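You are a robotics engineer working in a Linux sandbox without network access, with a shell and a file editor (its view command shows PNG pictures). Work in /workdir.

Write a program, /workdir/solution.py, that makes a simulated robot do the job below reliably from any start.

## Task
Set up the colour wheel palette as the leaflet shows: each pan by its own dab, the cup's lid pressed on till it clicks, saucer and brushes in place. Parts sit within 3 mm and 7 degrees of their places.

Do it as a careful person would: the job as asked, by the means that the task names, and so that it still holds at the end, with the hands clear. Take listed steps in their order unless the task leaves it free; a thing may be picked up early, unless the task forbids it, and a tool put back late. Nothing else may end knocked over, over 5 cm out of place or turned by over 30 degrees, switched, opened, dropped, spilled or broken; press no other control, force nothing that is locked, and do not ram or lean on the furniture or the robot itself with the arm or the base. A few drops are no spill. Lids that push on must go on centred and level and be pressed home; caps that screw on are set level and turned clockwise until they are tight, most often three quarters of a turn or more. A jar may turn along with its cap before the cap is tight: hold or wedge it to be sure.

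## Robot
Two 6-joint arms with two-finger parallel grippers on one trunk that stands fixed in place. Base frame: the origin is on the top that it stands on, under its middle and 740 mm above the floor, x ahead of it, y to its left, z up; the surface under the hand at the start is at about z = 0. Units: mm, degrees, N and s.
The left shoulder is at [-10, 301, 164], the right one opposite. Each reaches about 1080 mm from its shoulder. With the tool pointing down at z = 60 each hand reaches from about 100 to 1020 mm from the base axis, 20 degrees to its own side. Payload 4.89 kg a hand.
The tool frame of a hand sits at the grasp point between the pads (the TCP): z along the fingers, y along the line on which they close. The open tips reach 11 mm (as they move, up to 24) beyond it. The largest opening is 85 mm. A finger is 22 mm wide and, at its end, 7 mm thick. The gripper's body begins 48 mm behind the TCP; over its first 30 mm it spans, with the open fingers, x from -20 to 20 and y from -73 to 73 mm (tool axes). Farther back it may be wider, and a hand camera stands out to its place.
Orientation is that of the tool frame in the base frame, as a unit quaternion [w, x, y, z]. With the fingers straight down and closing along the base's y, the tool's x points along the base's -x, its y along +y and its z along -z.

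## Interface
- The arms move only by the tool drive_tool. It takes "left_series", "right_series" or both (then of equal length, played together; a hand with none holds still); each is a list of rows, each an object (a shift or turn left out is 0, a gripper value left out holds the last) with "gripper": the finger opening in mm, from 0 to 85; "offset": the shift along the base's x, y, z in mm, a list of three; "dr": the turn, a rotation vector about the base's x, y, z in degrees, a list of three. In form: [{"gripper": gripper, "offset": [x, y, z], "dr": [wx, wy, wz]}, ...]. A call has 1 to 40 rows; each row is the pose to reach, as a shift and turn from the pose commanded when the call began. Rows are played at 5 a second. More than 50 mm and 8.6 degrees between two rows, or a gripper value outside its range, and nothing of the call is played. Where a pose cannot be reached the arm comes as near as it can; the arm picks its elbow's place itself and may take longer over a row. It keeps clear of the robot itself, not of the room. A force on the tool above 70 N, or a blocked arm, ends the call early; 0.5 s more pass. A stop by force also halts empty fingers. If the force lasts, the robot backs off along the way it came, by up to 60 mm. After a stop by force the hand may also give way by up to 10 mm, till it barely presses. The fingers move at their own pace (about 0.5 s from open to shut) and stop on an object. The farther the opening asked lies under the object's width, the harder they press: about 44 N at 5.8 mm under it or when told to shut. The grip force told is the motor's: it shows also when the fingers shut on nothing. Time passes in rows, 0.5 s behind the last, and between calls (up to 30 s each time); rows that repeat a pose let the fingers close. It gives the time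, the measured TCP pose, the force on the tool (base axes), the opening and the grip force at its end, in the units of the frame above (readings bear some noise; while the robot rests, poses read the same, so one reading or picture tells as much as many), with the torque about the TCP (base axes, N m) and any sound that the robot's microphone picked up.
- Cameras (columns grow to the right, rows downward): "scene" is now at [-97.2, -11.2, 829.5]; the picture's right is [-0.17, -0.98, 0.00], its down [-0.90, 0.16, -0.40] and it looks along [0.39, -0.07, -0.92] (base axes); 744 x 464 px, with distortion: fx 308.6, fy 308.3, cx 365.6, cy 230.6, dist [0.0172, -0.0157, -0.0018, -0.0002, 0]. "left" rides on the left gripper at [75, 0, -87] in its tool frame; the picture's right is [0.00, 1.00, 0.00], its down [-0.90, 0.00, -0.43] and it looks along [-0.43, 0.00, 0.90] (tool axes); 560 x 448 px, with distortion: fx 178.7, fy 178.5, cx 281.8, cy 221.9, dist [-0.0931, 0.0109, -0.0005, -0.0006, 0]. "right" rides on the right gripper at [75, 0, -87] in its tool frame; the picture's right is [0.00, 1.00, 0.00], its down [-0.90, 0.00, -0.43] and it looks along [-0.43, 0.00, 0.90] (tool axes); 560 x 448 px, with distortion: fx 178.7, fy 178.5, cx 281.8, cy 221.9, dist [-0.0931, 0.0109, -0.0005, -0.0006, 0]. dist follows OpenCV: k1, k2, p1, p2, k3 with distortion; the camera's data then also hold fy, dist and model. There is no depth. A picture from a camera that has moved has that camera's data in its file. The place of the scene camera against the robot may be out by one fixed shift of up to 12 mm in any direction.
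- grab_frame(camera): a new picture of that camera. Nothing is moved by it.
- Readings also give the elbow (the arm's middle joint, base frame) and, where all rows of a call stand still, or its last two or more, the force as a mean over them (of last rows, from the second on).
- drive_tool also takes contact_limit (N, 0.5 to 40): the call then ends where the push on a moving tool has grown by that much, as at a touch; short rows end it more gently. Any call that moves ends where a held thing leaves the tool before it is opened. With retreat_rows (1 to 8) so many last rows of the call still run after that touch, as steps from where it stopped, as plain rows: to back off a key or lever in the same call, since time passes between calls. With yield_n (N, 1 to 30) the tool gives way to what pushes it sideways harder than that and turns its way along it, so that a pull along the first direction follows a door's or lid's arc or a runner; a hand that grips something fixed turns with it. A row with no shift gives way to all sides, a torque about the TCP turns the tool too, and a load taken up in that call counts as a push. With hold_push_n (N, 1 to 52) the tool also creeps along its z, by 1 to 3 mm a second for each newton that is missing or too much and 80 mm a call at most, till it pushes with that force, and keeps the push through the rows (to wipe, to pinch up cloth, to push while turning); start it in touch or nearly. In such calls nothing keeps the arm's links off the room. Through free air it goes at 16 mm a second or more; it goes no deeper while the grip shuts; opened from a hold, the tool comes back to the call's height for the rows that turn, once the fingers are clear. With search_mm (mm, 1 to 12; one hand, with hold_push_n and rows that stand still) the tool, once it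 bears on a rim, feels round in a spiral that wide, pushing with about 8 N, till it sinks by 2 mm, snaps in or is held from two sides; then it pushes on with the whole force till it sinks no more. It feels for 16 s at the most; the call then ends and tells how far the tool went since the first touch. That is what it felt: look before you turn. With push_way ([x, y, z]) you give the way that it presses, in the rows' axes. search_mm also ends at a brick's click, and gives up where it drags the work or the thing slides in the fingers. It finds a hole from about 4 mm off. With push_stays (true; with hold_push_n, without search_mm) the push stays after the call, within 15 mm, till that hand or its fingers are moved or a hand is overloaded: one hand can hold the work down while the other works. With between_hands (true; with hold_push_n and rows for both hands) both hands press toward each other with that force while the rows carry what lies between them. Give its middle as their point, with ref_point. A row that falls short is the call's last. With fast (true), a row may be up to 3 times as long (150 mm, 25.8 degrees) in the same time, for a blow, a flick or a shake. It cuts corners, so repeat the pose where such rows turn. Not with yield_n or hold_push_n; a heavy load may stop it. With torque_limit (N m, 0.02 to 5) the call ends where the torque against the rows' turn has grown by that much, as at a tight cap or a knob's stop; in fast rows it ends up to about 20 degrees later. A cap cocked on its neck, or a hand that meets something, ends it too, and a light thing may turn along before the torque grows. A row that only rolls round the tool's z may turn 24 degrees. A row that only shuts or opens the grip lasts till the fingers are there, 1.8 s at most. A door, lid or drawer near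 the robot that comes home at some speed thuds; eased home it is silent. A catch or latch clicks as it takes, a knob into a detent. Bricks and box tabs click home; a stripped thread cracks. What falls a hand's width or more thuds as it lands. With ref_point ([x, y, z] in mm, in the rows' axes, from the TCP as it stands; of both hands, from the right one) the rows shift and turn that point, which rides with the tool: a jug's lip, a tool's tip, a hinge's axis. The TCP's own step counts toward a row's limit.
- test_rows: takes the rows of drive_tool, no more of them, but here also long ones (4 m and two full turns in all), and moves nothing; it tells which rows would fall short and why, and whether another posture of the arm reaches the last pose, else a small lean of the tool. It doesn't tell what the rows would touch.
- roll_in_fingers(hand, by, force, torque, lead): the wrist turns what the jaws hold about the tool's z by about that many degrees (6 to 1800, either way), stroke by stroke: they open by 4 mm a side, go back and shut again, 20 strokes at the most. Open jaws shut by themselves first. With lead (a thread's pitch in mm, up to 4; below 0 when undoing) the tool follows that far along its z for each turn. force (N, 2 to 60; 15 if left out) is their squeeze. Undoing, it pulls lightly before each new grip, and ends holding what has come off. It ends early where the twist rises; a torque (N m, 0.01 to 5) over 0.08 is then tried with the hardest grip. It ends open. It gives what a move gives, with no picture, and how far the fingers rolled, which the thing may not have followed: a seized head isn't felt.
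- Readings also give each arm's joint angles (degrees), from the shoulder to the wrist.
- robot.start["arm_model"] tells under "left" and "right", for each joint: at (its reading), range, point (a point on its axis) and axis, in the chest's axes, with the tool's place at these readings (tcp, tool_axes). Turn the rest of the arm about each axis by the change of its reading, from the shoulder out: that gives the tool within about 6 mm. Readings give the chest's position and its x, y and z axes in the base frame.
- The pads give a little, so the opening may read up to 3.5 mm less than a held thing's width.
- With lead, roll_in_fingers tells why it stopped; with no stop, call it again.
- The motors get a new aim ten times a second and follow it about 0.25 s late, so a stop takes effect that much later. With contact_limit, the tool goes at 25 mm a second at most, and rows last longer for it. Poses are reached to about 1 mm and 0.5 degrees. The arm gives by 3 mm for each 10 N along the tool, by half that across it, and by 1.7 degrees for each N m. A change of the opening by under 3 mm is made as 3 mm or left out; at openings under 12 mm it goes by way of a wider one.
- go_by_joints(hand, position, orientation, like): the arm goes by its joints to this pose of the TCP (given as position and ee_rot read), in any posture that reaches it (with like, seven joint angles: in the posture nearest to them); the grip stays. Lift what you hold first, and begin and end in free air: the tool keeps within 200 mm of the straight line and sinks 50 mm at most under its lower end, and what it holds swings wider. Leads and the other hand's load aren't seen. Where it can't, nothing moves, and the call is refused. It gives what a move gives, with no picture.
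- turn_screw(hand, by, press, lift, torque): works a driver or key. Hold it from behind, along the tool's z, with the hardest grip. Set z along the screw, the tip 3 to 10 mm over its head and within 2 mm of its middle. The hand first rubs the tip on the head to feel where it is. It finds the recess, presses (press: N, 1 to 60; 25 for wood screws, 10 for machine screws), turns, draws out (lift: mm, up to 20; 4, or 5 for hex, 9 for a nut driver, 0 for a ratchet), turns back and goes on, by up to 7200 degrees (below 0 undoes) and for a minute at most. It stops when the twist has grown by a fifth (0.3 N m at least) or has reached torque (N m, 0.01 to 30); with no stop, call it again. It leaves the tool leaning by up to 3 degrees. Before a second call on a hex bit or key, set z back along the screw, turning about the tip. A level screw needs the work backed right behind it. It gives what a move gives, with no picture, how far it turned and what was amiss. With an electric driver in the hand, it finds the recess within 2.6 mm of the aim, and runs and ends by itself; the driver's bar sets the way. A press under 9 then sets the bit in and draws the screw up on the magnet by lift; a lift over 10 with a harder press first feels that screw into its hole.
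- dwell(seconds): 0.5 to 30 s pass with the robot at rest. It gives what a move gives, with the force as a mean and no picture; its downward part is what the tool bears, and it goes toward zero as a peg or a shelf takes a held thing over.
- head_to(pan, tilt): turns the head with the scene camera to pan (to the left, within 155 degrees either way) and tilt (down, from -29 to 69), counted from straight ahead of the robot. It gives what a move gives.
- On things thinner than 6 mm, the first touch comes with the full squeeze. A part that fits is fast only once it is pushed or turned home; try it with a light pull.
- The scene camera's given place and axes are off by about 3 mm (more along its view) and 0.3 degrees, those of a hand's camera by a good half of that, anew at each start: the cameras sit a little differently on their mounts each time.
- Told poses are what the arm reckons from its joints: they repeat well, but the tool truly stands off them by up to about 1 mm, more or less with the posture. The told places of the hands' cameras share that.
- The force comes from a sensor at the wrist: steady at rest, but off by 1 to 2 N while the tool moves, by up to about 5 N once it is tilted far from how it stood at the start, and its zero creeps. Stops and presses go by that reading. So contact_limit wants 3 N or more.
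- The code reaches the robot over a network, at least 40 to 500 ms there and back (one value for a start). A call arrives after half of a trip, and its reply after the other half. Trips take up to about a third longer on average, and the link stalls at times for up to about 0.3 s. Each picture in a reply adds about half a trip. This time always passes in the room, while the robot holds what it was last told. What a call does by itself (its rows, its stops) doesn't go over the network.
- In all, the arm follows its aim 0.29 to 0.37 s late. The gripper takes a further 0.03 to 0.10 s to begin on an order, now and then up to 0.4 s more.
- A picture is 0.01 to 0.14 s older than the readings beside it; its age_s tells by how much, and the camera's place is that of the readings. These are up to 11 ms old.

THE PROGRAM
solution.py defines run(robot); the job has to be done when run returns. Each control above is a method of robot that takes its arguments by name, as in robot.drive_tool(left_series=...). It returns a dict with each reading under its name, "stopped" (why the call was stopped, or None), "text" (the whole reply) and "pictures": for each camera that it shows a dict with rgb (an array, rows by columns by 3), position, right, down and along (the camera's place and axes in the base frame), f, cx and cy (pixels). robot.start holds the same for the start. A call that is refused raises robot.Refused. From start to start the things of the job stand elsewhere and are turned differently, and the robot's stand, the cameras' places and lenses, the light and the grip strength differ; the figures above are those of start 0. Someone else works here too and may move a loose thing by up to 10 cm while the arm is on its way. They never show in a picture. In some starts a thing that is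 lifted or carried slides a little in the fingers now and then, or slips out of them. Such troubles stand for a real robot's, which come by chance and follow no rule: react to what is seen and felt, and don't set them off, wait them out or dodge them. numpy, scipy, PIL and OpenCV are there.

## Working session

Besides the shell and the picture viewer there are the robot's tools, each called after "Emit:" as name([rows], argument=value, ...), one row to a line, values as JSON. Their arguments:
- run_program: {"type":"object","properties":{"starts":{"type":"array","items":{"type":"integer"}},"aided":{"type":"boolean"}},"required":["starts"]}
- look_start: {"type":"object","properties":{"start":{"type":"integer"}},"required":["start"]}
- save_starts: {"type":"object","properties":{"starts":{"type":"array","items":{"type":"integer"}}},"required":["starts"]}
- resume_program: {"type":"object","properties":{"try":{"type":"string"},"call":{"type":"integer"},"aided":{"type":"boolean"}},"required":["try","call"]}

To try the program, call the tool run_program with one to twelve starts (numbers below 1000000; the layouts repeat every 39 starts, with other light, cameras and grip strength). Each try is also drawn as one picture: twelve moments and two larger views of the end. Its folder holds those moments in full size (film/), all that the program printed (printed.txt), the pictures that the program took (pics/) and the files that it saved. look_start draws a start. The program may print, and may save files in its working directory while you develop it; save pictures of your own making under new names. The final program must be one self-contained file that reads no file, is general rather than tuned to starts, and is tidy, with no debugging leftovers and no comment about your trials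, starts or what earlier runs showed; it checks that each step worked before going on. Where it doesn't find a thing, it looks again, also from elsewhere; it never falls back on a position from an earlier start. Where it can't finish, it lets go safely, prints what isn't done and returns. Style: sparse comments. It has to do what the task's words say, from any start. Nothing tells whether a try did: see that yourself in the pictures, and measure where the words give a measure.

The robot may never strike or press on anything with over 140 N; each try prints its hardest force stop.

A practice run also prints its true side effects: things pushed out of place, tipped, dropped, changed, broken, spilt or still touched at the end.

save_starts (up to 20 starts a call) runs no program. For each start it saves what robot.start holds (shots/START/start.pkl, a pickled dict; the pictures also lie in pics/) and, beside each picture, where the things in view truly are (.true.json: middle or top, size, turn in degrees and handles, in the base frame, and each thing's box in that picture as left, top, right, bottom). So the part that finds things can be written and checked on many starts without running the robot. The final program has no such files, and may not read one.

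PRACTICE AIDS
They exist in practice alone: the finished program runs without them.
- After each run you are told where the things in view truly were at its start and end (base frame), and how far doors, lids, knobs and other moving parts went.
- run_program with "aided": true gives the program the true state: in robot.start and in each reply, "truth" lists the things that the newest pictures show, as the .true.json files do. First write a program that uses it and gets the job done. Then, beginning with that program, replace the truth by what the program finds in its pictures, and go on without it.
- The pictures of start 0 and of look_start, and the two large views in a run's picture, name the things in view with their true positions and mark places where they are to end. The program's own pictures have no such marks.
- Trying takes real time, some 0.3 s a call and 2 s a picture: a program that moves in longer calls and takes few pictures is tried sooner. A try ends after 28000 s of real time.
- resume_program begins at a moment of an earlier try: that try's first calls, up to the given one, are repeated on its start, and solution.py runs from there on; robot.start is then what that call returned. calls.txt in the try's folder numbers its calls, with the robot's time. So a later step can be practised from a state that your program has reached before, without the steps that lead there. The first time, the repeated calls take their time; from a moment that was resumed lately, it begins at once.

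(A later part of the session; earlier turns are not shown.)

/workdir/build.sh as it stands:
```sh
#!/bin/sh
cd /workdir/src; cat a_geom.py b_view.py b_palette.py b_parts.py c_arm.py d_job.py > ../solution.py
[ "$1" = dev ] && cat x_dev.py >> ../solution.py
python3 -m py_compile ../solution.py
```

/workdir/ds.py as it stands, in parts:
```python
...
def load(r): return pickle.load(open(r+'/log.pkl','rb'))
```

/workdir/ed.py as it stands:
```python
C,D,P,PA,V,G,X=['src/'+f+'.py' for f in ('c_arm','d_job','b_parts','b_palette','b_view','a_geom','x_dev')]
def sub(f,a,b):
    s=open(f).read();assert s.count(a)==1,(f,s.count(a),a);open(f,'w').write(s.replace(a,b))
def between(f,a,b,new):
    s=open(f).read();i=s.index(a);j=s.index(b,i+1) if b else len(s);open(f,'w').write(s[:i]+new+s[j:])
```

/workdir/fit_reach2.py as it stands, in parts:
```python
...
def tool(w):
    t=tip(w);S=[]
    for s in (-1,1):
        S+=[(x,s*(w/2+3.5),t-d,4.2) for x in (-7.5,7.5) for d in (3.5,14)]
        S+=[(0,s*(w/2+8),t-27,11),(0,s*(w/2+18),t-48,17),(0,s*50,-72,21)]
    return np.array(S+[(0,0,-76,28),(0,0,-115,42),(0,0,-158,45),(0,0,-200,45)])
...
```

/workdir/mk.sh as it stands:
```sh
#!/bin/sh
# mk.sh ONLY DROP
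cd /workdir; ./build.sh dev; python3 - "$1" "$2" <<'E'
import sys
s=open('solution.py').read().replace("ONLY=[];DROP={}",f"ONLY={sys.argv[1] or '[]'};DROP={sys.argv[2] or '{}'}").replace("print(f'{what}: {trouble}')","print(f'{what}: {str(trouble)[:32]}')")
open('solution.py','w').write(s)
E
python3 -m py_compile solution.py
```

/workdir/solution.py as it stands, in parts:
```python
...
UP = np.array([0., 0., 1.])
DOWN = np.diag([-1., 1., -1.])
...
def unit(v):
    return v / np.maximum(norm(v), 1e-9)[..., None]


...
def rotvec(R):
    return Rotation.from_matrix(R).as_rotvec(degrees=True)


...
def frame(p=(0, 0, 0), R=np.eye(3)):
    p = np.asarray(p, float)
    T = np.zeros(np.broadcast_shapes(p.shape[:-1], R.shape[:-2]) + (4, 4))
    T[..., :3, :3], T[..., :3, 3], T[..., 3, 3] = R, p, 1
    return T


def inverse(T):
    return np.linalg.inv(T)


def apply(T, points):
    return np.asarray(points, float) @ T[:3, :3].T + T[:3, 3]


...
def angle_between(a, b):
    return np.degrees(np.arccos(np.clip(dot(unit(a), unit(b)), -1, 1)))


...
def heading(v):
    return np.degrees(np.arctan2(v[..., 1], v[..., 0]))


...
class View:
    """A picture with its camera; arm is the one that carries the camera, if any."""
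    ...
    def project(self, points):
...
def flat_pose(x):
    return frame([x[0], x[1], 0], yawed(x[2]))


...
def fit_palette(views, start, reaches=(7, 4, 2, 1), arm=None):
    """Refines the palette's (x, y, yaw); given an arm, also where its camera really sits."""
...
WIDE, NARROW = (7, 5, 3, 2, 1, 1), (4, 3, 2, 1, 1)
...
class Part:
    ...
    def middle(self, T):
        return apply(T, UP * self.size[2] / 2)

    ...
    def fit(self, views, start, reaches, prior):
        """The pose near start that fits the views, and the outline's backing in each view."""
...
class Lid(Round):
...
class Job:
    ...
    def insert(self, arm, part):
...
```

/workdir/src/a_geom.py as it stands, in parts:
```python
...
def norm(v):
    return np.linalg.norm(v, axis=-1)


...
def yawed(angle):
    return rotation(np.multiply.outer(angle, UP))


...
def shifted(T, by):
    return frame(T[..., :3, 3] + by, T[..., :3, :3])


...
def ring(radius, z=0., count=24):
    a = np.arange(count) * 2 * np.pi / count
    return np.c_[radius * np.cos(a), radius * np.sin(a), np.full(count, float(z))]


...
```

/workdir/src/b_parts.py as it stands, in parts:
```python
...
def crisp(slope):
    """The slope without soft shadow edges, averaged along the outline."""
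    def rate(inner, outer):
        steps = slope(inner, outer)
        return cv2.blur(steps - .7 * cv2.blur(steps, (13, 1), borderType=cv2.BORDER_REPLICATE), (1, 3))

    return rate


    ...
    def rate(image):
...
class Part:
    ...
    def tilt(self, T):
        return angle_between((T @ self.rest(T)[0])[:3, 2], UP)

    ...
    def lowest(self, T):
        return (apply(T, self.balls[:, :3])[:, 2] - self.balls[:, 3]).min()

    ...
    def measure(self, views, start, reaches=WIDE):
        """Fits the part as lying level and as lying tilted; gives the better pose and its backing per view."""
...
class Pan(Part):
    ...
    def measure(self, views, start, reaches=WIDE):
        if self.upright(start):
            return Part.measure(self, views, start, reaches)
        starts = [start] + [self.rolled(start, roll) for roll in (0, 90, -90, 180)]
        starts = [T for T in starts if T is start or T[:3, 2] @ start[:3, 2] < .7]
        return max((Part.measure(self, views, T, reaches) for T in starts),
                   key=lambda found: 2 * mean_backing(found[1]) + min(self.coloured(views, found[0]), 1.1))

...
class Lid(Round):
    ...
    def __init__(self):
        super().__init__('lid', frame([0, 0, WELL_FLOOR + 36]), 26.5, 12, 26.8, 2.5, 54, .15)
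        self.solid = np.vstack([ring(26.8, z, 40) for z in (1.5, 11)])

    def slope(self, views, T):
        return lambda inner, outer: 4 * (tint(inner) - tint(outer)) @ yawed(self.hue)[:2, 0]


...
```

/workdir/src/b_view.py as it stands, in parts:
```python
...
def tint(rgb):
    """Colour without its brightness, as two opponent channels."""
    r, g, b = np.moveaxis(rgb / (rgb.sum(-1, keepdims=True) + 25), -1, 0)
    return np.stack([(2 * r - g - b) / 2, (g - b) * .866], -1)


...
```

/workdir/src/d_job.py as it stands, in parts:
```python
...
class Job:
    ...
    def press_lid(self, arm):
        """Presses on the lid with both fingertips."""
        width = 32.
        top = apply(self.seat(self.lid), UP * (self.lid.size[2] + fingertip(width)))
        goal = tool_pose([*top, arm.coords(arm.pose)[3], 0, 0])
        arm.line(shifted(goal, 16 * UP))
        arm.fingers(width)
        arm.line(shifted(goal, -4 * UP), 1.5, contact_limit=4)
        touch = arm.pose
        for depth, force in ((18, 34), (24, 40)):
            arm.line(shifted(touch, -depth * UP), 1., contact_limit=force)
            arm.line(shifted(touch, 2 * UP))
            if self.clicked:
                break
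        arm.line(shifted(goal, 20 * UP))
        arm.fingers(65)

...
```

Emit:
resume_program(try="031_start149", call=650, aided=true)

```text
start 149: the program ran to its end; ended at 890 s after 3 calls; force stops 0; side effects: none; picture: runs/033_start149/film.png
truly, at the start (base frame, mm): colour wheel palette middle [302.0, -70.0, 18.0], turned -90.0 degrees; blue paint pan middle [188.0, 350.0, 13.0], turned 70.0 degrees; orange paint pan middle [210.0, 230.0, 14.0], turned -64.0 degrees; black paint pan middle [217.0, 173.0, 14.0], turned 12.0 degrees; green paint pan middle [265.0, 352.0, 13.0], turned 128.0 degrees; pink paint pan middle [334.0, 190.0, 14.0], turned -87.0 degrees; grey paint pan middle [287.0, 173.0, 14.0], turned 4.0 degrees; red paint pan middle [198.0, -316.0, 14.0], turned 35.0 degrees; teal paint pan middle [176.0, -375.0, 13.0], turned 150.0 degrees; brown paint pan middle [228.0, -470.0, 14.0], turned 36.0 degrees; yellow paint pan middle [281.0, -256.0, 12.0], turned 23.0 degrees; purple paint pan middle [299.0, -391.0, 14.0], turned 48.0 degrees; beige paint pan middle [318.0, -466.0, 14.0], turned 15.0 degrees; wash brush middle [362.0, -382.0, 76.0], turned -90.0 degrees; quill brush middle [362.0, -444.0, 76.0], turned -90.0 degrees; water cup middle [414.0, 140.0, 26.0], turned 71.0 degrees
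truly, at the end (base frame, mm): colour wheel palette middle [301.0, -74.0, 18.0], turned -89.0 degrees; blue paint pan middle [239.0, -122.0, 17.0], turned 31.0 degrees; orange paint pan middle [363.0, -120.0, 17.0], turned -29.0 degrees; black paint pan middle [336.0, -23.0, 17.0], turned -120.0 degrees; green paint pan middle [238.0, -49.0, 17.0], turned 151.0 degrees; pink paint pan middle [301.0, -157.0, 17.0], turned -90.0 degrees; grey paint pan middle [362.0, -48.0, 17.0], turned 31.0 degrees; red paint pan middle [337.0, -147.0, 17.0], turned 120.0 degrees; teal paint pan middle [229.0, -86.0, 17.0], turned 0.0 degrees; brown paint pan middle [300.0, -13.0, 17.0], turned 91.0 degrees; yellow paint pan middle [373.0, -84.0, 17.0], turned 0.0 degrees; purple paint pan middle [265.0, -148.0, 17.0], turned 60.0 degrees; beige paint pan middle [264.0, -24.0, 17.0], turned 120.0 degrees; wash brush middle [335.0, -208.0, 79.0], turned -98.0 degrees; quill brush middle [269.0, -210.0, 79.0], turned -38.0 degrees; water cup middle [301.0, -85.0, 31.0], turned 60.0 degrees
[369.3, 318.7, 220.6] [0.002, 0.708, -0.706, -0.001] 85.1 [-0.7, 0.3, -0.3]
splash lid None
water cup {'centre': [301.0, -85.0, 31.0], 'tilt': 0}
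glazed saucer None
```

Emit:
resume_program(try="031_start155", call=648, aided=true)

```text
start 155: the program ran to its end; ended at 947 s after 3 calls; force stops 0; side effects: none; picture: runs/034_start155/film.png
truly, at the start (base frame, mm): colour wheel palette middle [317.0, -23.0, 18.0], turned -89.0 degrees; blue paint pan middle [212.0, 391.0, 13.0], turned -138.0 degrees; orange paint pan middle [214.0, 287.0, 14.0], turned -97.0 degrees; black paint pan middle [201.0, 240.0, 14.0], turned 151.0 degrees; green paint pan middle [299.0, 381.0, 14.0], turned 46.0 degrees; pink paint pan middle [272.0, 280.0, 14.0], turned -3.0 degrees; grey paint pan middle [271.0, 198.0, 14.0], turned -40.0 degrees; red paint pan middle [215.0, -232.0, 14.0], turned -105.0 degrees; teal paint pan middle [195.0, -297.0, 14.0], turned -68.0 degrees; brown paint pan middle [212.0, -366.0, 14.0], turned -12.0 degrees; yellow paint pan middle [287.0, -252.0, 14.0], turned -8.0 degrees; purple paint pan middle [306.0, -341.0, 14.0], turned 17.0 degrees; beige paint pan middle [234.0, -433.0, 12.0], turned -157.0 degrees; wash brush middle [362.0, -332.0, 76.0], turned -90.0 degrees; quill brush middle [362.0, -394.0, 76.0], turned -90.0 degrees; water cup middle [338.0, 193.0, 28.0], turned 146.0 degrees
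truly, at the end (base frame, mm): colour wheel palette middle [315.0, -25.0, 18.0], turned -88.0 degrees; blue paint pan middle [254.0, -75.0, 17.0], turned -149.0 degrees; orange paint pan middle [379.0, -71.0, 17.0], turned 151.0 degrees; black paint pan middle [350.0, 27.0, 17.0], turned 61.0 degrees; green paint pan middle [252.0, -2.0, 17.0], turned -28.0 degrees; pink paint pan middle [317.0, -109.0, 17.0], turned -88.0 degrees; grey paint pan middle [377.0, 1.0, 17.0], turned 32.0 degrees; red paint pan middle [353.0, -98.0, 17.0], turned -58.0 degrees; teal paint pan middle [244.0, -39.0, 17.0], turned 1.0 degrees; brown paint pan middle [314.0, 35.0, 17.0], turned 91.0 degrees; yellow paint pan middle [387.0, -35.0, 17.0], turned 1.0 degrees; purple paint pan middle [281.0, -100.0, 17.0], turned 62.0 degrees; beige paint pan middle [277.0, 25.0, 17.0], turned 122.0 degrees; wash brush middle [352.0, -159.0, 79.0], turned -97.0 degrees; quill brush middle [286.0, -161.0, 79.0], turned -98.0 degrees; water cup middle [315.0, -38.0, 31.0], turned 133.0 degrees
[370.0, 364.7, 219.9] [-0.001, -0.706, 0.708, 0.002] 85.0 [0.7, 0.5, -1.5]
splash lid None
water cup {'centre': [315.0, -38.0, 31.0], 'tilt': 0}
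glazed saucer None
```

Emit:
resume_program(try="031_start149", call=472, aided=true)

```text
start 149: the program ran to its end; ended at 630 s after 3 calls; force stops 0; side effects: wheel lid is still touched; picture: runs/035_start149/film.png
truly, at the start (base frame, mm): colour wheel palette middle [302.0, -70.0, 18.0], turned -90.0 degrees; blue paint pan middle [188.0, 350.0, 13.0], turned 70.0 degrees; orange paint pan middle [210.0, 230.0, 14.0], turned -64.0 degrees; black paint pan middle [217.0, 173.0, 14.0], turned 12.0 degrees; green paint pan middle [265.0, 352.0, 13.0], turned 128.0 degrees; pink paint pan middle [334.0, 190.0, 14.0], turned -87.0 degrees; grey paint pan middle [287.0, 173.0, 14.0], turned 4.0 degrees; red paint pan middle [198.0, -316.0, 14.0], turned 35.0 degrees; teal paint pan middle [176.0, -375.0, 13.0], turned 150.0 degrees; brown paint pan middle [228.0, -470.0, 14.0], turned 36.0 degrees; yellow paint pan middle [281.0, -256.0, 12.0], turned 23.0 degrees; purple paint pan middle [299.0, -391.0, 14.0], turned 48.0 degrees; beige paint pan middle [318.0, -466.0, 14.0], turned 15.0 degrees; wash brush middle [362.0, -382.0, 76.0], turned -90.0 degrees; quill brush middle [362.0, -444.0, 76.0], turned -90.0 degrees; water cup middle [414.0, 140.0, 26.0], turned 71.0 degrees
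truly, at the end (base frame, mm): colour wheel palette middle [301.0, -71.0, 18.0], turned -90.0 degrees; blue paint pan middle [240.0, -119.0, 17.0], turned 30.0 degrees; black paint pan middle [337.0, -20.0, 17.0], turned -120.0 degrees; green paint pan middle [239.0, -46.0, 17.0], turned 151.0 degrees; pink paint pan middle [301.0, -154.0, 17.0], turned -90.0 degrees; grey paint pan middle [363.0, -46.0, 17.0], turned 31.0 degrees; red paint pan middle [338.0, -145.0, 17.0], turned 120.0 degrees; teal paint pan middle [229.0, -82.0, 17.0], turned -1.0 degrees; brown paint pan middle [301.0, -10.0, 17.0], turned 90.0 degrees; yellow paint pan middle [374.0, -82.0, 17.0], turned 0.0 degrees; purple paint pan middle [265.0, -145.0, 17.0], turned 60.0 degrees; beige paint pan middle [265.0, -21.0, 17.0], turned 120.0 degrees; wash brush middle [362.0, -382.0, 76.0], turned -90.0 degrees; quill brush middle [363.0, -444.0, 76.0], turned -90.0 degrees; water cup middle [301.0, -82.0, 31.0], turned 61.0 degrees; glazed saucer middle [362.0, -315.0, 15.0], turned -10.0 degrees
[303.3, -85.5, 82.0] [-0.01, 0.573, 0.82, 0.006] 52.5 [-1.4, -0.2, -0.1]
splash lid None
water cup {'centre': [301.0, -82.0, 31.0], 'tilt': 0}
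glazed saucer {'centre': [362.0, -315.0, 15.0], 'tilt': 0}
```

```bash
cd /workdir && ./build.sh && md5sum solution.py
```

```text
7fa625e567509eb303a40ded646f555f  solution.py
```

```bash
cd /workdir && for d in runs/024_start* runs/025_start*; do awk '/reach.* lid /{p=1} /reach.* saucer/{p=0} p' $d/log.txt | grep -E "picked|in hand|home|contact_limit': (4|8|16)\}|search" | sed -E "s/^ *[0-9.]+ +//; s/#[0-9]+ \{'contact_limit': ([0-9]+)\} z ([0-9.]+).*(snap|click).*/L\1:\2!/; s/#[0-9]+ \{'contact_limit': ([0-9]+)\} z ([0-9.]+).*/L\1:\2/; s/picked [0-9.]+ [0-9.]+/P/; s/in hand (\[[^]]*\]).*/H\1/; s/ +/ /g" | head -7 | tr '\n' ' ' | cut -c1-130; echo; done
cat > t_lid2.py <<'EOF'
import sys,glob,cv2,numpy as np,os,json
sys.path.insert(0,'/workdir')
from solution import *
CA=np.array([[0,1,0],[-.9,0,-.43],[-.43,0,.9]]);u,_,v=np.linalg.svd(CA);CA=u@v
class A:
    camera_shift=np.zeros(3);white=np.ones(3)
    def reading(s,k): return 52.5
def view(run,n):
    f=glob.glob(f'runs/{run}/pics/{int(n):03d}_*.png')[0]; j=json.load(open(f[:-4]+'.json')); j['rgb']=cv2.imread(f)[...,::-1]
    R=np.array([j['right'],j['down'],j['along']]).T@CA; a=A(); a.pose=frame(np.array(j['position'])-R@[75,0,-87],R)
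    return View(j,a),j
if __name__=='__main__':
    tiles=[]
    for run,n in (('031_start148',486),('031_start148',530),('031_start149',518),('031_start155',518)):
        V,j=view(run,n);lid=Lid();tool=V.tool
        start=tool@frame([0,0,21],DOWN)
        def prior(T):
            shift=(lid.middle(T)-lid.middle(start))@tool[:3,:3]
            return np.r_[shift/[4,.5,.7],rotvec(T[:3,:3]@start[:3,:3].T)@tool[:3,:3]/[.5,2,.5]]
        T,b=lid.fit([V],start,NARROW,prior);L=inverse(tool)@T
        print(run,n,tool[:3,3].round(1),L[:3,3].round(1),rotvec(L[:3,:3]@DOWN.T).round(1),b[0].mean().round(2))
        c=V.project(lid.middle(T)[None])[0];k=3.2
        im=cv2.resize(cv2.getRectSubPix(np.ascontiguousarray(j['rgb'][...,::-1]),(110,110),tuple(map(float,c))),None,fx=k,fy=k,interpolation=cv2.INTER_CUBIC)
        for p in V.project(apply(T,lid.solid)): cv2.circle(im,tuple(((p-c+55)*k).round().astype(int).tolist()),1,(255,0,0),-1)
        tiles.append(im)
    cv2.imwrite('tmp/lid2.png',np.hstack(tiles))
EOF
python3 t_lid2.py
```

```text
P [ 0.1 -0.3 22.9] H[ 1.5 -0.1 23. ] L4:76.3 L8:70.1 home [0.7 0. 2.1] L4:82.0 

P [ 5.3 -0.2 25.7] H[ 5.5 -0.1 25.7] L4:77.3 L8:72.2 home [0.1 0.1 1. ] L4:82.0 

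P [ 0.1 0.2 23.7] H[ 2.6 -0.1 23.7] L4:76.9 L8:74.8 L16:73.6 #459 {'hold_push_n': 8, 'search_mm': 4, 'push_way': [0, 0, -1]} z 70.

P [-0. -0. 23.8] H[-0. -0. 23.8] L4:78.6 L8:71.7! home [ 0.6 -0.2 2.9] 

P [ 2.3 -0.3 23.9] H[ 3.6 -0.4 23.8] L4:71.5 home [-0.2 -0.6 2.4] L4:81.4 

P [ 4.3 -0.8 25. ] H[ 4. 0.1 24.7] L4:74.8 L8:69.8 home [ 0.3 -0.8 -0.2] L4:82.0 

P [-0.9 0. 26.1] H[ 2. -0.7 26.2] L4:77.8 L8:76.1 L16:71.8! home [-0.4 -0.6 0.6] 

P [-0.3 -0.1 23.5] H[ 1.1 0. 23.3] L4:75.6 L8:75.5 L16:67.9 home [ 0.8 -0.1 -0.3] L4:82.0 

P [ 3.7 -0.5 25. ] H[ 5.1 0.4 24.9] L4:74.8 L8:71.2 home [-0.1 -0.5 0.8] L4:81.8! 

P [ 0.7 0.3 23.2] H[ 3.3 0. 23.3] L4:75.0 L8:73.5 L16:67.9 home [ 0.8 -0.8 -0.4] L4:88.1 

P [-0.6 0.2 23.6] H[ 1.1 -0. 23.2] L4:69.2 home [0.6 0.4 1.1] L4:82.1 

P [ 1.1 -0.4 23.5] H[ 2.1 0.1 23.6] L4:75.8 L8:70.3! home [ 0.7 -0.8 1.7] 

P [ 0. 0.1 23.2] H[ 2.1 -0.4 23.1] L4:74.5 L8:72.8 L16:67.5 home [ 0.5 -0.6 -0.6] L4:81.8 

P [-4.4 -0.1 24.6] H[-4.3 0.8 25.3] L4:74.8 home [-0.5 -0.5 4.2] L4:83.2 

P [-12.7 -0.4 25.3] H[-12.7 -0.4 25.3] L4:84.0 L8:83.3 L16:71.1 home [ 0.3 -0.8 -1.4] L4:82.0 

P [-2.2 0. 24.4] H[-0.6 -0.4 24.4] L4:76.3 L8:74.9 L16:69.2! home [0.6 0.1 0. ] 

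P [ 0.2 -0.8 23.1] H[ 1.7 -0.3 23.2] L4:75.6 L8:73.8 L16:68.5! home [0.4 0.7 0.3] 

P [ 1.9 -0.4 25.1] H[ 3.1 -0.4 25. ] L4:75.2 L8:72.2 home [-0.1 -0.4 2. ] L4:82.1 

031_start148 486 [303.5 -27.3  98.9] [-0.2 -0.4 21.1] [-0.   1.7 -0. ] 0.34
031_start148 530 [303.6 -27.5  98.6] [ 4.2 -0.6 21. ] [ 0.  -0.1 -0. ] 0.35
031_start149 518 [303.8 -82.8  99.5] [ 1.7 -0.3 21.5] [-0.   0.1 -0. ] 0.66
031_start155 518 [314.3 -34.6  99.3] [ 2.5  0.1 21.2] [-0.  -0.1  0. ] 0.53
```

View /workdir/tmp/lid2.png

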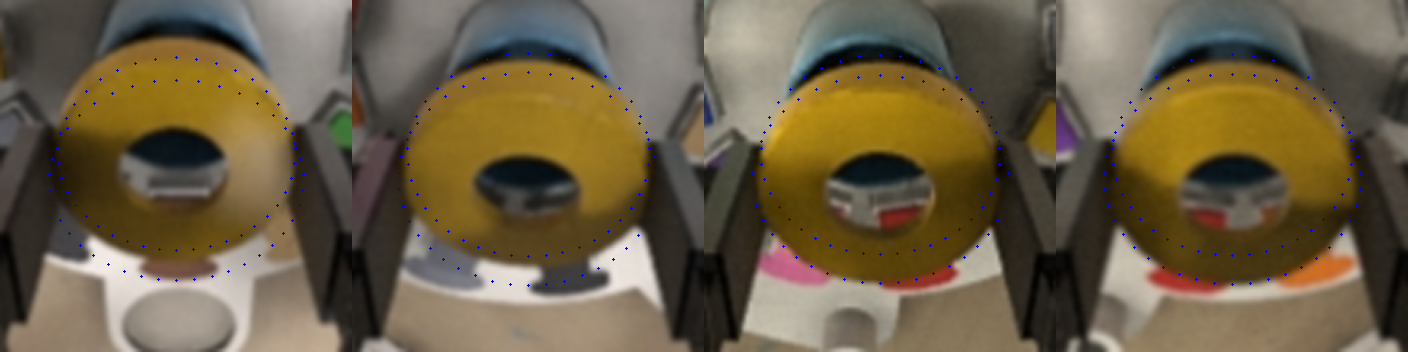

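```bash
cd /workdir && cat > t_lid3.py <<'EOF'
import sys,glob,pickle,numpy as np,cv2
sys.path.insert(0,'/workdir')
from solution import *
np.set_printoptions(precision=1,suppress=True,linewidth=200)
class A: pass
def mk(e):
    v=View.__new__(View);v.__dict__.update(e['view']);v.rgb=v.rgb.astype(np.float32)
    v.arm=A();v.arm.camera_shift,v.arm.white=e['shift'],e['white'];return v
def cases(pats=('024','025')):
    for d in sorted(sum((glob.glob(f'runs/{p}_start*') for p in pats),[])):
        L=pickle.load(open(d+'/log.pkl','rb'))
        k=next(i for i,e in enumerate(L) if e['tag'].startswith('insert lid'))
        yield d,L,k
if __name__=='__main__':
    for d,L,k in cases():
        e=L[k];v=mk(e);tool=v.tool;lid=Lid()
        start=tool@inverse(e['grip'])
        def prior(T):
            shift=(lid.middle(T)-lid.middle(start))@tool[:3,:3]
            return np.r_[shift/[4,.5,.7],rotvec(T[:3,:3]@start[:3,:3].T)@tool[:3,:3]/[.5,2,.5]]
        T,b=lid.fit([v],start,NARROW,prior)
        pal=flat_pose(fit_palette([v],np.r_[e['palette'][:2,3],heading(e['palette'][:3,0])])[0])
        c0=np.array(e['truth']['water cup']['centre'],float);c1=np.array(L[k+2]['truth']['water cup']['centre'],float)
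        X=np.c_[unit(tool[:3,0]*[1,1,0]),unit(tool[:3,1]*[1,1,0])]
        print(d[-7:],'H-P',(T-start)[:3,3]@X,'turn',round((rotvec(T[:3,:3]@start[:3,:3].T)@tool[:3,:3])[1],1),'b',b[0].mean().round(2),'cup0-seat',(c0-pal[:3,3])@X,'moved',(c1-c0)@X,'slant',round(angle_between(tool[:3,2],-UP)))
EOF
python3 t_lid3.py
```

```text
start14 H-P [1.4 0.1] turn -1.0 b 0.58 cup0-seat [-0.3 -0.8] moved [-0.6 -0.8] slant 0
start15 H-P [0.2 0.1] turn -3.0 b 0.71 cup0-seat [ 2.3 -0.8] moved [-1.   0.3] slant 20
start17 H-P [ 2.4 -0.3] turn -1.2 b 0.64 cup0-seat [0.  0.3] moved [-0.9  0.5] slant 0
start19 H-P [2.6 0.2] turn -0.5 b 0.37 cup0-seat [-0.2 -0. ] moved [-1.  -0.3] slant 0
start21 H-P [ 1.2 -0.1] turn -2.5 b 0.69 cup0-seat [ 1.1 -0.2] moved [-0.9  0.4] slant 8
start22 H-P [-0.3  0.9] turn -2.6 b 0.49 cup0-seat [ 1.3 -0.2] moved [ 1. -1.] slant 16
start24 H-P [ 2.9 -0.8] turn -1.0 b 0.58 cup0-seat [-0.8 -0.7] moved [0. 0.] slant 0
_start6 H-P [1.4 0.1] turn -1.7 b 0.7 cup0-seat [-2.1  1.3] moved [0. 0.] slant 0
_start8 H-P [1.5 0.8] turn -2.6 b 0.72 cup0-seat [ 1.3 -0.2] moved [-0.9  0.4] slant 16
start25 H-P [ 2.7 -0.3] turn -0.4 b 0.54 cup0-seat [0.1 0.7] moved [-1.   0.2] slant 0
start26 H-P [ 1.7 -0.2] turn -2.9 b 0.66 cup0-seat [ 1.5 -0.3] moved [-1.2  0.8] slant 0
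start27 H-P [1.  0.5] turn -0.8 b 0.62 cup0-seat [-0.7 -0.3] moved [0. 0.] slant 0
start29 H-P [ 2.1 -0.5] turn -1.1 b 0.65 cup0-seat [1.3 1. ] moved [0. 0.] slant 0
start30 H-P [0.3 0.8] turn 1.4 b 0.59 cup0-seat [-1.1 -2.1] moved [0. 1.] slant 16
start33 H-P [0.5 0.6] turn -0.1 b 0.37 cup0-seat [-0.6 -1.3] moved [1. 0.] slant 40
start34 H-P [ 1.6 -0.5] turn -1.0 b 0.56 cup0-seat [-0.7 -0.2] moved [-1.9  0.6] slant 8
start37 H-P [1.5 0.5] turn -0.6 b 0.62 cup0-seat [-0.9  0.1] moved [-0.9  0.4] slant 0
start38 H-P [1.2 0. ] turn -1.3 b 0.72 cup0-seat [1.5 0.8] moved [-0.9 -0.5] slant 8
```

```bash
cd /workdir && cat > t_lid4.py <<'EOF'
from t_lid3 import *
C=[(d,L[k],mk(L[k])) for d,L,k in cases()]
def yel(c): return (c[...,0]+c[...,1])/2-c[...,2]
slopes={'tint':lambda i,o:4*(tint(i)-tint(o))@yawed(54)[:2,0],
 'lin':lambda i,o:(yel(i)-yel(o))/70,
 'lin+white':lambda i,o:(yel(i)-yel(o))/70+(o[...,2]-i[...,2])/150,
 'blue':lambda i,o:np.maximum((yel(i)-yel(o))/70,(o[...,2]-i[...,2])/100)}
for zs in ((1.5,11),(0,12)):
  for name,sl in slopes.items():
    R=[]
    for d,e,v in C:
        tool=v.tool;lid=Lid();lid.solid=np.vstack([ring(26.8,z,40) for z in zs]);lid.slope=lambda *a:sl
        start=tool@inverse(e['grip'])
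        def prior(T):
            shift=(lid.middle(T)-lid.middle(start))@tool[:3,:3]
            return np.r_[shift/[4,.5,.7],rotvec(T[:3,:3]@start[:3,:3].T)@tool[:3,:3]/[.5,2,.5]]
        T,b=lid.fit([v],start,NARROW,prior)
        R.append(np.r_[(T-start)[:3,3]@tool[:3,:3],(rotvec(T[:3,:3]@start[:3,:3].T)@tool[:3,:3])[1],b[0].mean()*10])
    R=np.array(R);print(zs,name,R.mean(0),R.std(0),'minb',R[:,4].min().round(1))
tiles=[]
for d,e,v in [C[i] for i in (0,2,6,9,12,16)]:
    lid=Lid();T=v.tool@inverse(e['grip']);c=v.project(lid.middle(T)[None])[0];k=3
    im=cv2.resize(cv2.getRectSubPix(v.rgb[...,::-1].astype(np.uint8).copy(),(88,88),tuple(map(float,c))),None,fx=k,fy=k,interpolation=cv2.INTER_CUBIC)
    for p in v.project(apply(T,lid.solid)): cv2.circle(im,tuple(((p-c+44)*k-.5).round().astype(int).tolist()),1,(255,0,0),-1)
    tiles.append(im)
cv2.imwrite('tmp/lid2.png',np.hstack(tiles))
EOF
python3 t_lid4.py
```

```text
(1.5, 11) tint [ 1.4  0.1  0.  -1.3  6. ] [0.9 0.5 0.2 1.1 1. ] minb 3.7
(1.5, 11) lin [ 0.6  0.2  0.1 -1.1  6.7] [0.8 0.6 0.2 1.  1. ] minb 4.6
(1.5, 11) lin+white [ 0.1  0.1  0.1 -0.1  6.9] [0.9 0.6 0.3 1.4 1.2] minb 4.4
(1.5, 11) blue [ 0.6  0.2  0.1 -1.2  7.5] [0.8 0.6 0.3 1.  0.9] minb 5.0
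(0, 12) tint [1.3 0.1 0.3 0.1 6.1] [0.8 0.5 0.2 0.8 1.1] minb 3.6
(0, 12) lin [0.4 0.2 0.3 0.2 6.8] [0.7 0.6 0.3 1.1 1.1] minb 3.9
(0, 12) lin+white [0.7 0.1 0.3 0.3 6.5] [1.  0.6 0.3 1.1 0.9] minb 4.8
(0, 12) blue [0.5 0.2 0.4 0.3 7.6] [0.8 0.7 0.3 0.7 0.7] minb 6.2
```

View /workdir/tmp/lid2.png

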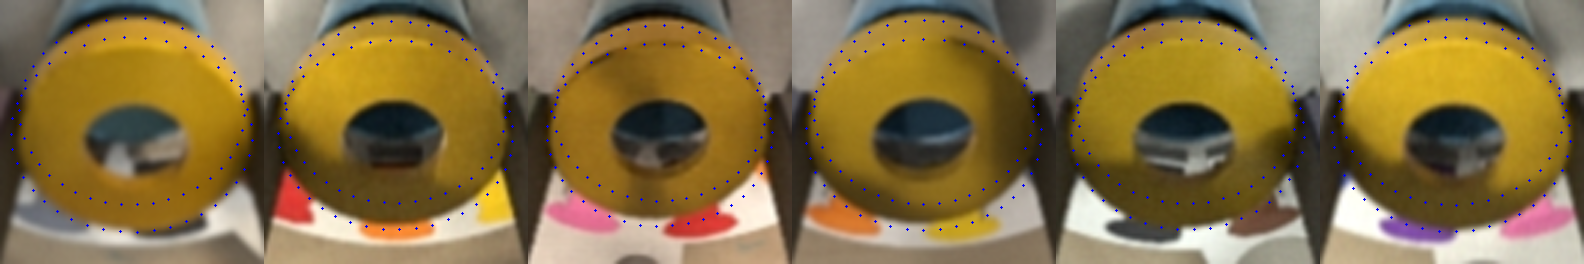

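```bash
cd /workdir && cat > t_lid5.py <<'EOF'
from t_lid3 import *
C=list(cases())
def yel(c): return (c[...,0]+c[...,1])/2-c[...,2]
old=lambda i,o:4*(tint(i)-tint(o))@yawed(54)[:2,0]
new=lambda i,o:np.maximum((yel(i)-yel(o))/70,(o[...,2]-i[...,2])/100)
for zs,name,sl in (((1.5,11),'old',old),((0,12),'old',old),((0,12),'new',new),((.5,11.5),'new',new)):
    def LID():
        lid=Lid();lid.solid=np.vstack([ring(26.8,z,40) for z in zs]);lid.slope=lambda *a:sl;return lid
    R=[];Q=[];W=[]
    for d,L,k in C:
        lid=LID();e=L[k];v=mk(e);tool=v.tool
        j=max(i for i in range(k) if L[i]['tag'].startswith('pick lid'))
        vs=[mk(L[j-1]),mk(L[j])];P0=e['poses']['lid']
        T,b=lid.measure(vs,L[j]['poses']['lid'])
        start=tool@inverse(e['grip'])@inverse(P0)@T
        def prior(T):
            shift=(lid.middle(T)-lid.middle(start))@tool[:3,:3]
            return np.r_[shift/[4,.5,.7],rotvec(T[:3,:3]@start[:3,:3].T)@tool[:3,:3]/[.5,2,.5]]
        H,bh=lid.fit([v],start,NARROW,prior)
        R.append(np.r_[(H-start)[:3,3]@tool[:3,:3],(inverse(tool)@start)[1,3],10*b[-1],10*bh[0].mean(),lid.lowest(T),lid.tilt(T)])
        vs=[mk(L[k+1]),mk(L[k+2])];c=np.array(L[k+2]['truth']['water cup']['centre'],float)
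        T,b=lid.measure(vs,frame([c[0],c[1],45]));Q.append(np.r_[T[:3,3]-[c[0],c[1],45],lid.tilt(T),10*np.nanmax(b)])
        reg=[mk(x) for x in L[:12] if x['tag'].startswith('overlook') and x['hand']=='left']
        T,b=lid.measure(reg,shifted(P0,[2,-2,0]));W.append(np.r_[norm((T-P0)[:3,3]),10*np.nanmax(b)])
    R,Q,W=map(np.array,(R,Q,W))
    print(zs,name,'\n table/hand',R.mean(0),R.std(0),'min',R[:,4:6].min(0),'\n on cup',Q.mean(0),Q.std(0),'max',abs(Q).max(0),'\n survey',W.mean(0),W[:,0].max().round(1),W[:,1].min().round(1))
EOF
python3 t_lid5.py
```

```text
(1.5, 11) old 
 table/hand [ 1.4  0.1  0.  -0.2  6.6  6.1  4.9  2.4] [0.8 0.5 0.3 0.3 0.6 1.1 1.4 3.9] min [5.6 3.6] 
 on cup [-0.   0.4  0.6  0.8  8. ] [0.9 0.7 0.6 1.7 0.4] max [1.4 1.5 1.8 5.8 8.6] 
 survey [3.2 7.7] 7.4 6.4
(0, 12) old 
 table/hand [ 1.2  0.1  0.2 -0.2  6.5  6.1  4.1  3.1] [0.9 0.4 0.2 0.3 0.6 1.1 1.7 4.6] min [5.  3.6] 
 on cup [-0.   0.4  0.3  1.2  7.8] [0.9 0.7 0.6 2.2 0.3] max [1.5 1.4 1.6 7.  8.4] 
 survey [3.3 7.7] 7.8 6.4
(0, 12) new 
 table/hand [-0.   0.3  0.1 -0.2  7.8  7.8  3.9  1.3] [0.4 0.6 0.1 0.3 0.4 0.6 2.  3.5] min [6.8 6.8] 
 on cup [-0.   0.4  0.3  0.1  7.9] [0.8 0.7 0.5 0.  0.3] max [1.5 1.5 1.7 0.2 8.6] 
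 survey [4.  8.5] 11.0 7.9
(0.5, 11.5) new 
 table/hand [ 0.1  0.3  0.1 -0.2  7.8  7.8  4.2  1.4] [0.4 0.6 0.1 0.3 0.4 0.6 2.  3.7] min [6.9 6.5] 
 on cup [-0.   0.3  0.6  0.1  8. ] [0.8 0.7 0.5 0.  0.3] max [1.5 1.5 1.9 0.2 8.7] 
 survey [3.7 8.5] 11.5 7.9
```

```bash
cd /workdir && cat > /tmp/e2.py <<'EOF'
import sys; sys.path.insert(0,'/workdir')
from ed import *
sub(P,"""for z in (1.5, 11)])""","""for z in (0, 12)])""")
sub(P,"""        return lambda inner, outer: 4 * (tint(inner) - tint(outer)) @ yawed(self.hue)[:2, 0]
""","""        def rate(inner, outer):
            red, green, blue = np.moveaxis(inner - outer, -1, 0)
            return np.maximum(((red + green) / 2 - blue) / 70, -blue / 100)

        return rate
""")
sub(D,'''"""Presses on the lid with both fingertips."""''','''"""Presses on the lid with both fingertips, unless they feel it sitting cocked on the rim."""''')
sub(D,"""        for depth, force in ((18, 34), (24, 40)):
""","""        presses = ((18, 34), (24, 40)) if touch[2, 3] < goal[2, 3] + 5 else ()
        for depth, force in presses:
""")
EOF
python3 /tmp/e2.py && ./mk.sh "['cup','lid']" "" && echo ok
```

```text
ok
```

Emit:
run_program(starts=[148,149,155,25,17], aided=true)

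```text
start 148: the program ran to its end; ended at 622 s after 569 calls; force stops 0; side effects: none; picture: runs/036_start148/film.png
truly, at the start (base frame, mm): colour wheel palette middle [301.0, -16.0, 18.0], turned -90.0 degrees; blue paint pan middle [226.0, 338.0, 14.0], turned 130.0 degrees; orange paint pan middle [220.0, 285.0, 14.0], turned -3.0 degrees; black paint pan middle [215.0, 217.0, 14.0], turned 7.0 degrees; green paint pan middle [291.0, 397.0, 12.0], turned -103.0 degrees; pink paint pan middle [290.0, 279.0, 14.0], turned -6.0 degrees; grey paint pan middle [284.0, 212.0, 14.0], turned -1.0 degrees; red paint pan middle [182.0, -227.0, 14.0], turned -114.0 degrees; teal paint pan middle [227.0, -291.0, 14.0], turned 101.0 degrees; brown paint pan middle [210.0, -415.0, 14.0], turned 41.0 degrees; yellow paint pan middle [280.0, -252.0, 14.0], turned -13.0 degrees; purple paint pan middle [273.0, -320.0, 14.0], turned -14.0 degrees; beige paint pan middle [285.0, -365.0, 14.0], turned 162.0 degrees; wash brush middle [347.0, -338.0, 76.0], turned -95.0 degrees; quill brush middle [341.0, -400.0, 76.0], turned -95.0 degrees; water cup middle [388.0, 220.0, 28.0], turned 54.0 degrees
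truly, at the end (base frame, mm): colour wheel palette middle [301.0, -16.0, 18.0], turned -90.0 degrees; blue paint pan middle [226.0, 338.0, 14.0], turned 130.0 degrees; orange paint pan middle [220.0, 285.0, 14.0], turned -3.0 degrees; black paint pan middle [215.0, 217.0, 14.0], turned 7.0 degrees; green paint pan middle [291.0, 397.0, 12.0], turned -103.0 degrees; pink paint pan middle [290.0, 279.0, 14.0], turned -6.0 degrees; grey paint pan middle [284.0, 212.0, 14.0], turned -1.0 degrees; red paint pan middle [182.0, -227.0, 14.0], turned -114.0 degrees; teal paint pan middle [227.0, -291.0, 14.0], turned 101.0 degrees; brown paint pan middle [210.0, -415.0, 14.0], turned 41.0 degrees; yellow paint pan middle [280.0, -252.0, 14.0], turned -13.0 degrees; purple paint pan middle [273.0, -320.0, 14.0], turned -14.0 degrees; beige paint pan middle [285.0, -365.0, 14.0], turned 162.0 degrees; wash brush middle [347.0, -338.0, 76.0], turned -95.0 degrees; quill brush middle [341.0, -400.0, 76.0], turned -95.0 degrees; water cup middle [300.0, -28.0, 31.0], turned 65.0 degrees
Not done: red pan, orange pan, yellow pan, blue pan, purple pan, pink pan, beige pan, green pan, teal pan, grey pan, black pan, brown pan, saucer, wash brush

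start 149: the program ran to its end; ended at 621 s after 572 calls; force stops 0; side effects: none; picture: runs/036_start149/film.png
truly, at the start (base frame, mm): colour wheel palette middle [302.0, -70.0, 18.0], turned -90.0 degrees; blue paint pan middle [188.0, 350.0, 13.0], turned 70.0 degrees; orange paint pan middle [210.0, 230.0, 14.0], turned -64.0 degrees; black paint pan middle [217.0, 173.0, 14.0], turned 12.0 degrees; green paint pan middle [265.0, 352.0, 13.0], turned 128.0 degrees; pink paint pan middle [334.0, 190.0, 14.0], turned -87.0 degrees; grey paint pan middle [287.0, 173.0, 14.0], turned 4.0 degrees; red paint pan middle [198.0, -316.0, 14.0], turned 35.0 degrees; teal paint pan middle [176.0, -375.0, 13.0], turned 150.0 degrees; brown paint pan middle [228.0, -470.0, 14.0], turned 36.0 degrees; yellow paint pan middle [281.0, -256.0, 12.0], turned 23.0 degrees; purple paint pan middle [299.0, -391.0, 14.0], turned 48.0 degrees; beige paint pan middle [318.0, -466.0, 14.0], turned 15.0 degrees; wash brush middle [362.0, -382.0, 76.0], turned -90.0 degrees; quill brush middle [362.0, -444.0, 76.0], turned -90.0 degrees; water cup middle [414.0, 140.0, 26.0], turned 71.0 degrees
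truly, at the end (base frame, mm): colour wheel palette middle [302.0, -70.0, 18.0], turned -90.0 degrees; blue paint pan middle [188.0, 350.0, 13.0], turned 70.0 degrees; orange paint pan middle [210.0, 230.0, 14.0], turned -64.0 degrees; black paint pan middle [217.0, 173.0, 14.0], turned 12.0 degrees; green paint pan middle [266.0, 352.0, 13.0], turned 128.0 degrees; pink paint pan middle [334.0, 190.0, 14.0], turned -87.0 degrees; grey paint pan middle [287.0, 173.0, 14.0], turned 4.0 degrees; red paint pan middle [198.0, -316.0, 14.0], turned 35.0 degrees; teal paint pan middle [176.0, -375.0, 13.0], turned 150.0 degrees; brown paint pan middle [228.0, -470.0, 14.0], turned 36.0 degrees; yellow paint pan middle [281.0, -256.0, 12.0], turned 23.0 degrees; purple paint pan middle [299.0, -391.0, 14.0], turned 48.0 degrees; beige paint pan middle [318.0, -466.0, 14.0], turned 15.0 degrees; wash brush middle [362.0, -382.0, 76.0], turned -90.0 degrees; quill brush middle [362.0, -444.0, 76.0], turned -90.0 degrees; water cup middle [302.0, -81.0, 31.0], turned 60.0 degrees
Not done: red pan, orange pan, yellow pan, blue pan, purple pan, pink pan, beige pan, green pan, teal pan, grey pan, black pan, brown pan, saucer, quill brush, wash brush

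start 155: the program ran to its end; ended at 777 s after 624 calls; force stops 0; side effects: none; picture: runs/036_start155/film.png
truly, at the start (base frame, mm): colour wheel palette middle [317.0, -23.0, 18.0], turned -89.0 degrees; blue paint pan middle [212.0, 391.0, 13.0], turned -138.0 degrees; orange paint pan middle [214.0, 287.0, 14.0], turned -97.0 degrees; black paint pan middle [201.0, 240.0, 14.0], turned 151.0 degrees; green paint pan middle [299.0, 381.0, 14.0], turned 46.0 degrees; pink paint pan middle [272.0, 280.0, 14.0], turned -3.0 degrees; grey paint pan middle [271.0, 198.0, 14.0], turned -40.0 degrees; red paint pan middle [215.0, -232.0, 14.0], turned -105.0 degrees; teal paint pan middle [195.0, -297.0, 14.0], turned -68.0 degrees; brown paint pan middle [212.0, -366.0, 14.0], turned -12.0 degrees; yellow paint pan middle [287.0, -252.0, 14.0], turned -8.0 degrees; purple paint pan middle [306.0, -341.0, 14.0], turned 17.0 degrees; beige paint pan middle [234.0, -433.0, 12.0], turned -157.0 degrees; wash brush middle [362.0, -332.0, 76.0], turned -90.0 degrees; quill brush middle [362.0, -394.0, 76.0], turned -90.0 degrees; water cup middle [338.0, 193.0, 28.0], turned 146.0 degrees
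truly, at the end (base frame, mm): colour wheel palette middle [317.0, -23.0, 18.0], turned -89.0 degrees; blue paint pan middle [212.0, 391.0, 13.0], turned -138.0 degrees; orange paint pan middle [214.0, 287.0, 14.0], turned -97.0 degrees; black paint pan middle [201.0, 240.0, 14.0], turned 151.0 degrees; green paint pan middle [299.0, 381.0, 14.0], turned 46.0 degrees; pink paint pan middle [272.0, 280.0, 14.0], turned -3.0 degrees; grey paint pan middle [271.0, 198.0, 14.0], turned -40.0 degrees; red paint pan middle [215.0, -232.0, 14.0], turned -105.0 degrees; teal paint pan middle [195.0, -297.0, 14.0], turned -68.0 degrees; brown paint pan middle [212.0, -366.0, 14.0], turned -12.0 degrees; yellow paint pan middle [287.0, -252.0, 14.0], turned -8.0 degrees; purple paint pan middle [306.0, -341.0, 14.0], turned 17.0 degrees; beige paint pan middle [234.0, -433.0, 12.0], turned -157.0 degrees; wash brush middle [362.0, -332.0, 76.0], turned -90.0 degrees; quill brush middle [362.0, -394.0, 76.0], turned -90.0 degrees; water cup middle [317.0, -35.0, 31.0], turned 117.0 degrees
Not done: red pan, orange pan, yellow pan, blue pan, purple pan, pink pan, beige pan, green pan, teal pan, grey pan, black pan, brown pan, saucer, quill brush, wash brush

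start 25: the program ran to its end; ended at 720 s after 611 calls; force stops 0; side effects: none; picture: runs/036_start25/film.png
truly, at the start (base frame, mm): colour wheel palette middle [302.0, -20.0, 18.0], turned -90.0 degrees; blue paint pan middle [249.0, 367.0, 14.0], turned -40.0 degrees; orange paint pan middle [235.0, 294.0, 14.0], turned -130.0 degrees; black paint pan middle [231.0, 235.0, 14.0], turned -147.0 degrees; green paint pan middle [337.0, 390.0, 13.0], turned 80.0 degrees; pink paint pan middle [287.0, 280.0, 14.0], turned -1.0 degrees; grey paint pan middle [327.0, 170.0, 13.0], turned 89.0 degrees; red paint pan middle [176.0, -209.0, 11.0], turned -116.0 degrees; teal paint pan middle [232.0, -306.0, 14.0], turned 50.0 degrees; brown paint pan middle [234.0, -413.0, 14.0], turned -59.0 degrees; yellow paint pan middle [325.0, -231.0, 14.0], turned 120.0 degrees; purple paint pan middle [277.0, -357.0, 14.0], turned -93.0 degrees; beige paint pan middle [296.0, -435.0, 11.0], turned -168.0 degrees; wash brush middle [362.0, -332.0, 76.0], turned -90.0 degrees; quill brush middle [362.0, -394.0, 76.0], turned -90.0 degrees; water cup middle [415.0, 192.0, 26.0], turned 0.0 degrees
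truly, at the end (base frame, mm): colour wheel palette middle [302.0, -20.0, 18.0], turned -90.0 degrees; blue paint pan middle [249.0, 367.0, 14.0], turned -40.0 degrees; orange paint pan middle [235.0, 294.0, 14.0], turned -130.0 degrees; black paint pan middle [231.0, 235.0, 14.0], turned -147.0 degrees; green paint pan middle [337.0, 390.0, 13.0], turned 80.0 degrees; pink paint pan middle [287.0, 280.0, 14.0], turned -1.0 degrees; grey paint pan middle [327.0, 170.0, 13.0], turned 89.0 degrees; red paint pan middle [176.0, -209.0, 11.0], turned -116.0 degrees; teal paint pan middle [232.0, -306.0, 14.0], turned 50.0 degrees; brown paint pan middle [234.0, -413.0, 14.0], turned -59.0 degrees; yellow paint pan middle [325.0, -231.0, 14.0], turned 120.0 degrees; purple paint pan middle [277.0, -357.0, 14.0], turned -93.0 degrees; beige paint pan middle [296.0, -435.0, 11.0], turned -168.0 degrees; wash brush middle [362.0, -332.0, 76.0], turned -90.0 degrees; quill brush middle [362.0, -394.0, 76.0], turned -90.0 degrees; water cup middle [302.0, -32.0, 31.0], turned -10.0 degrees
Not done: red pan, orange pan, yellow pan, blue pan, purple pan, pink pan, beige pan, green pan, teal pan, grey pan, black pan, brown pan, saucer, wash brush

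start 17: the program ran to its end; ended at 599 s after 562 calls; force stops 0; side effects: none; picture: runs/036_start17/film.png
truly, at the start (base frame, mm): colour wheel palette middle [299.0, -15.0, 18.0], turned -87.0 degrees; blue paint pan middle [188.0, 329.0, 14.0], turned -21.0 degrees; orange paint pan middle [237.0, 295.0, 14.0], turned -110.0 degrees; black paint pan middle [213.0, 229.0, 14.0], turned 11.0 degrees; green paint pan middle [273.0, 367.0, 14.0], turned -130.0 degrees; pink paint pan middle [299.0, 280.0, 14.0], turned -23.0 degrees; grey paint pan middle [283.0, 228.0, 14.0], turned 3.0 degrees; red paint pan middle [189.0, -224.0, 14.0], turned 29.0 degrees; teal paint pan middle [247.0, -297.0, 14.0], turned -55.0 degrees; yellow paint pan middle [289.0, -222.0, 14.0], turned 97.0 degrees; purple paint pan middle [327.0, -289.0, 14.0], turned -18.0 degrees; beige paint pan middle [362.0, -418.0, 12.0], turned 137.0 degrees; wash brush middle [372.0, -312.0, 76.0], turned -86.0 degrees; quill brush middle [377.0, -373.0, 76.0], turned -86.0 degrees; water cup middle [346.0, 211.0, 28.0], turned 148.0 degrees; glazed saucer middle [389.0, -223.0, 15.0], turned -71.0 degrees
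truly, at the end (base frame, mm): colour wheel palette middle [299.0, -15.0, 18.0], turned -87.0 degrees; orange paint pan middle [237.0, 295.0, 14.0], turned -110.0 degrees; black paint pan middle [213.0, 229.0, 14.0], turned 11.0 degrees; green paint pan middle [273.0, 367.0, 14.0], turned -130.0 degrees; pink paint pan middle [299.0, 280.0, 14.0], turned -23.0 degrees; grey paint pan middle [283.0, 228.0, 14.0], turned 3.0 degrees; red paint pan middle [189.0, -224.0, 14.0], turned 29.0 degrees; teal paint pan middle [247.0, -297.0, 14.0], turned -55.0 degrees; brown paint pan middle [212.0, -381.0, 14.0], turned 53.0 degrees; yellow paint pan middle [289.0, -222.0, 14.0], turned 97.0 degrees; purple paint pan middle [327.0, -289.0, 14.0], turned -18.0 degrees; beige paint pan middle [362.0, -418.0, 12.0], turned 137.0 degrees; wash brush middle [372.0, -312.0, 76.0], turned -86.0 degrees; quill brush middle [377.0, -373.0, 76.0], turned -86.0 degrees; water cup middle [300.0, -27.0, 31.0], turned 141.0 degrees; glazed saucer middle [389.0, -223.0, 15.0], turned -71.0 degrees
Not done: red pan, orange pan, yellow pan, blue pan, purple pan, pink pan, beige pan, green pan, teal pan, grey pan, black pan, brown pan, saucer, quill brush, wash brush
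```

```bash
cd /workdir && ./build.sh; R=$(ls runs | tail -1 | cut -c1-3); for d in runs/${R}_start*; do echo -n "$d "; awk '/reach.* lid /{p=1} /EXAM ok lid/{print; exit} p' $d/log.txt | grep -E "picked|in hand|home|contact_limit': (4|8|16|34|40)\}|search|!!|EXAM" | sed -E "s/^ *[0-9.]+ +//; s/#[0-9]+ \{'contact_limit': ([0-9]+)\} z ([0-9.]+).*(snap|click).*/L\1:\2!/; s/#[0-9]+ \{'contact_limit': ([0-9]+)\} z ([0-9.]+).*/L\1:\2/; s/picked [0-9.]+ [0-9.]+/P/; s/in hand (\[[^]]*\]).*/H\1/; s/ +/ /g" | tr '\n' ' ' | cut -c1-200; echo; done
```

```text
runs/036_start148 P [ 0.1 -0.1 22.9] H[ 0.7 -0.7 22.9] L4:73.9 L8:68.6 home [ 0.7 -0.8 0.7] L4:82.0 L34:80.5! EXAM ok lid [-1. 0. -0.] [301.2 -26.7 51. ] t0 [79. 79.] 0.92 

runs/036_start149 P [ 0.4 0. 23.1] H[ 0.3 0.1 23.3] L4:69.3 home [-0.2 -0.2 1. ] L4:82.2 L34:81.3! EXAM ok lid [-0.5 0.9 0.1] [302.8 -81.6 51.1] t0 err [ -68.2 -339.6 39.1] y0 truetilt 0 [88. 83.] 1.0 

runs/036_start155 P [ 0.4 0.1 23.2] H[ 0.3 0.7 23.3] L4:69.9 home [-0. 0.3 1.6] L4:81.7 L34:80.7! EXAM ok lid [-1.2 0.3 -0.1] [315.4 -33.6 50.9] t0 err [ -68.6 -377.6 38.9] y0 truetilt 0 [77. 79.] 0.94 

runs/036_start17 P [-0.1 -0.2 24. ] H[-0.1 -0.5 24.2] L4:75.8 L8:71.1 home [ 1.1 -0.7 1.9] L4:82.1 L34:80.7! EXAM ok lid [0.7 0.4 0.5] [298.9 -27. 51.5] t0 [81. 78.] 0.98 

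runs/036_start25 P [-2.3 -0.3 24. ] H[-2.3 0.7 23.9] L4:69.2 home [ 0.5 -0.2 0.2] L4:82.8 L34:81.6! EXAM ok lid [ 0.1 -0.1 0.2] [301.5 -33.2 51.2] t0 [81. 83.] 0.98 
```

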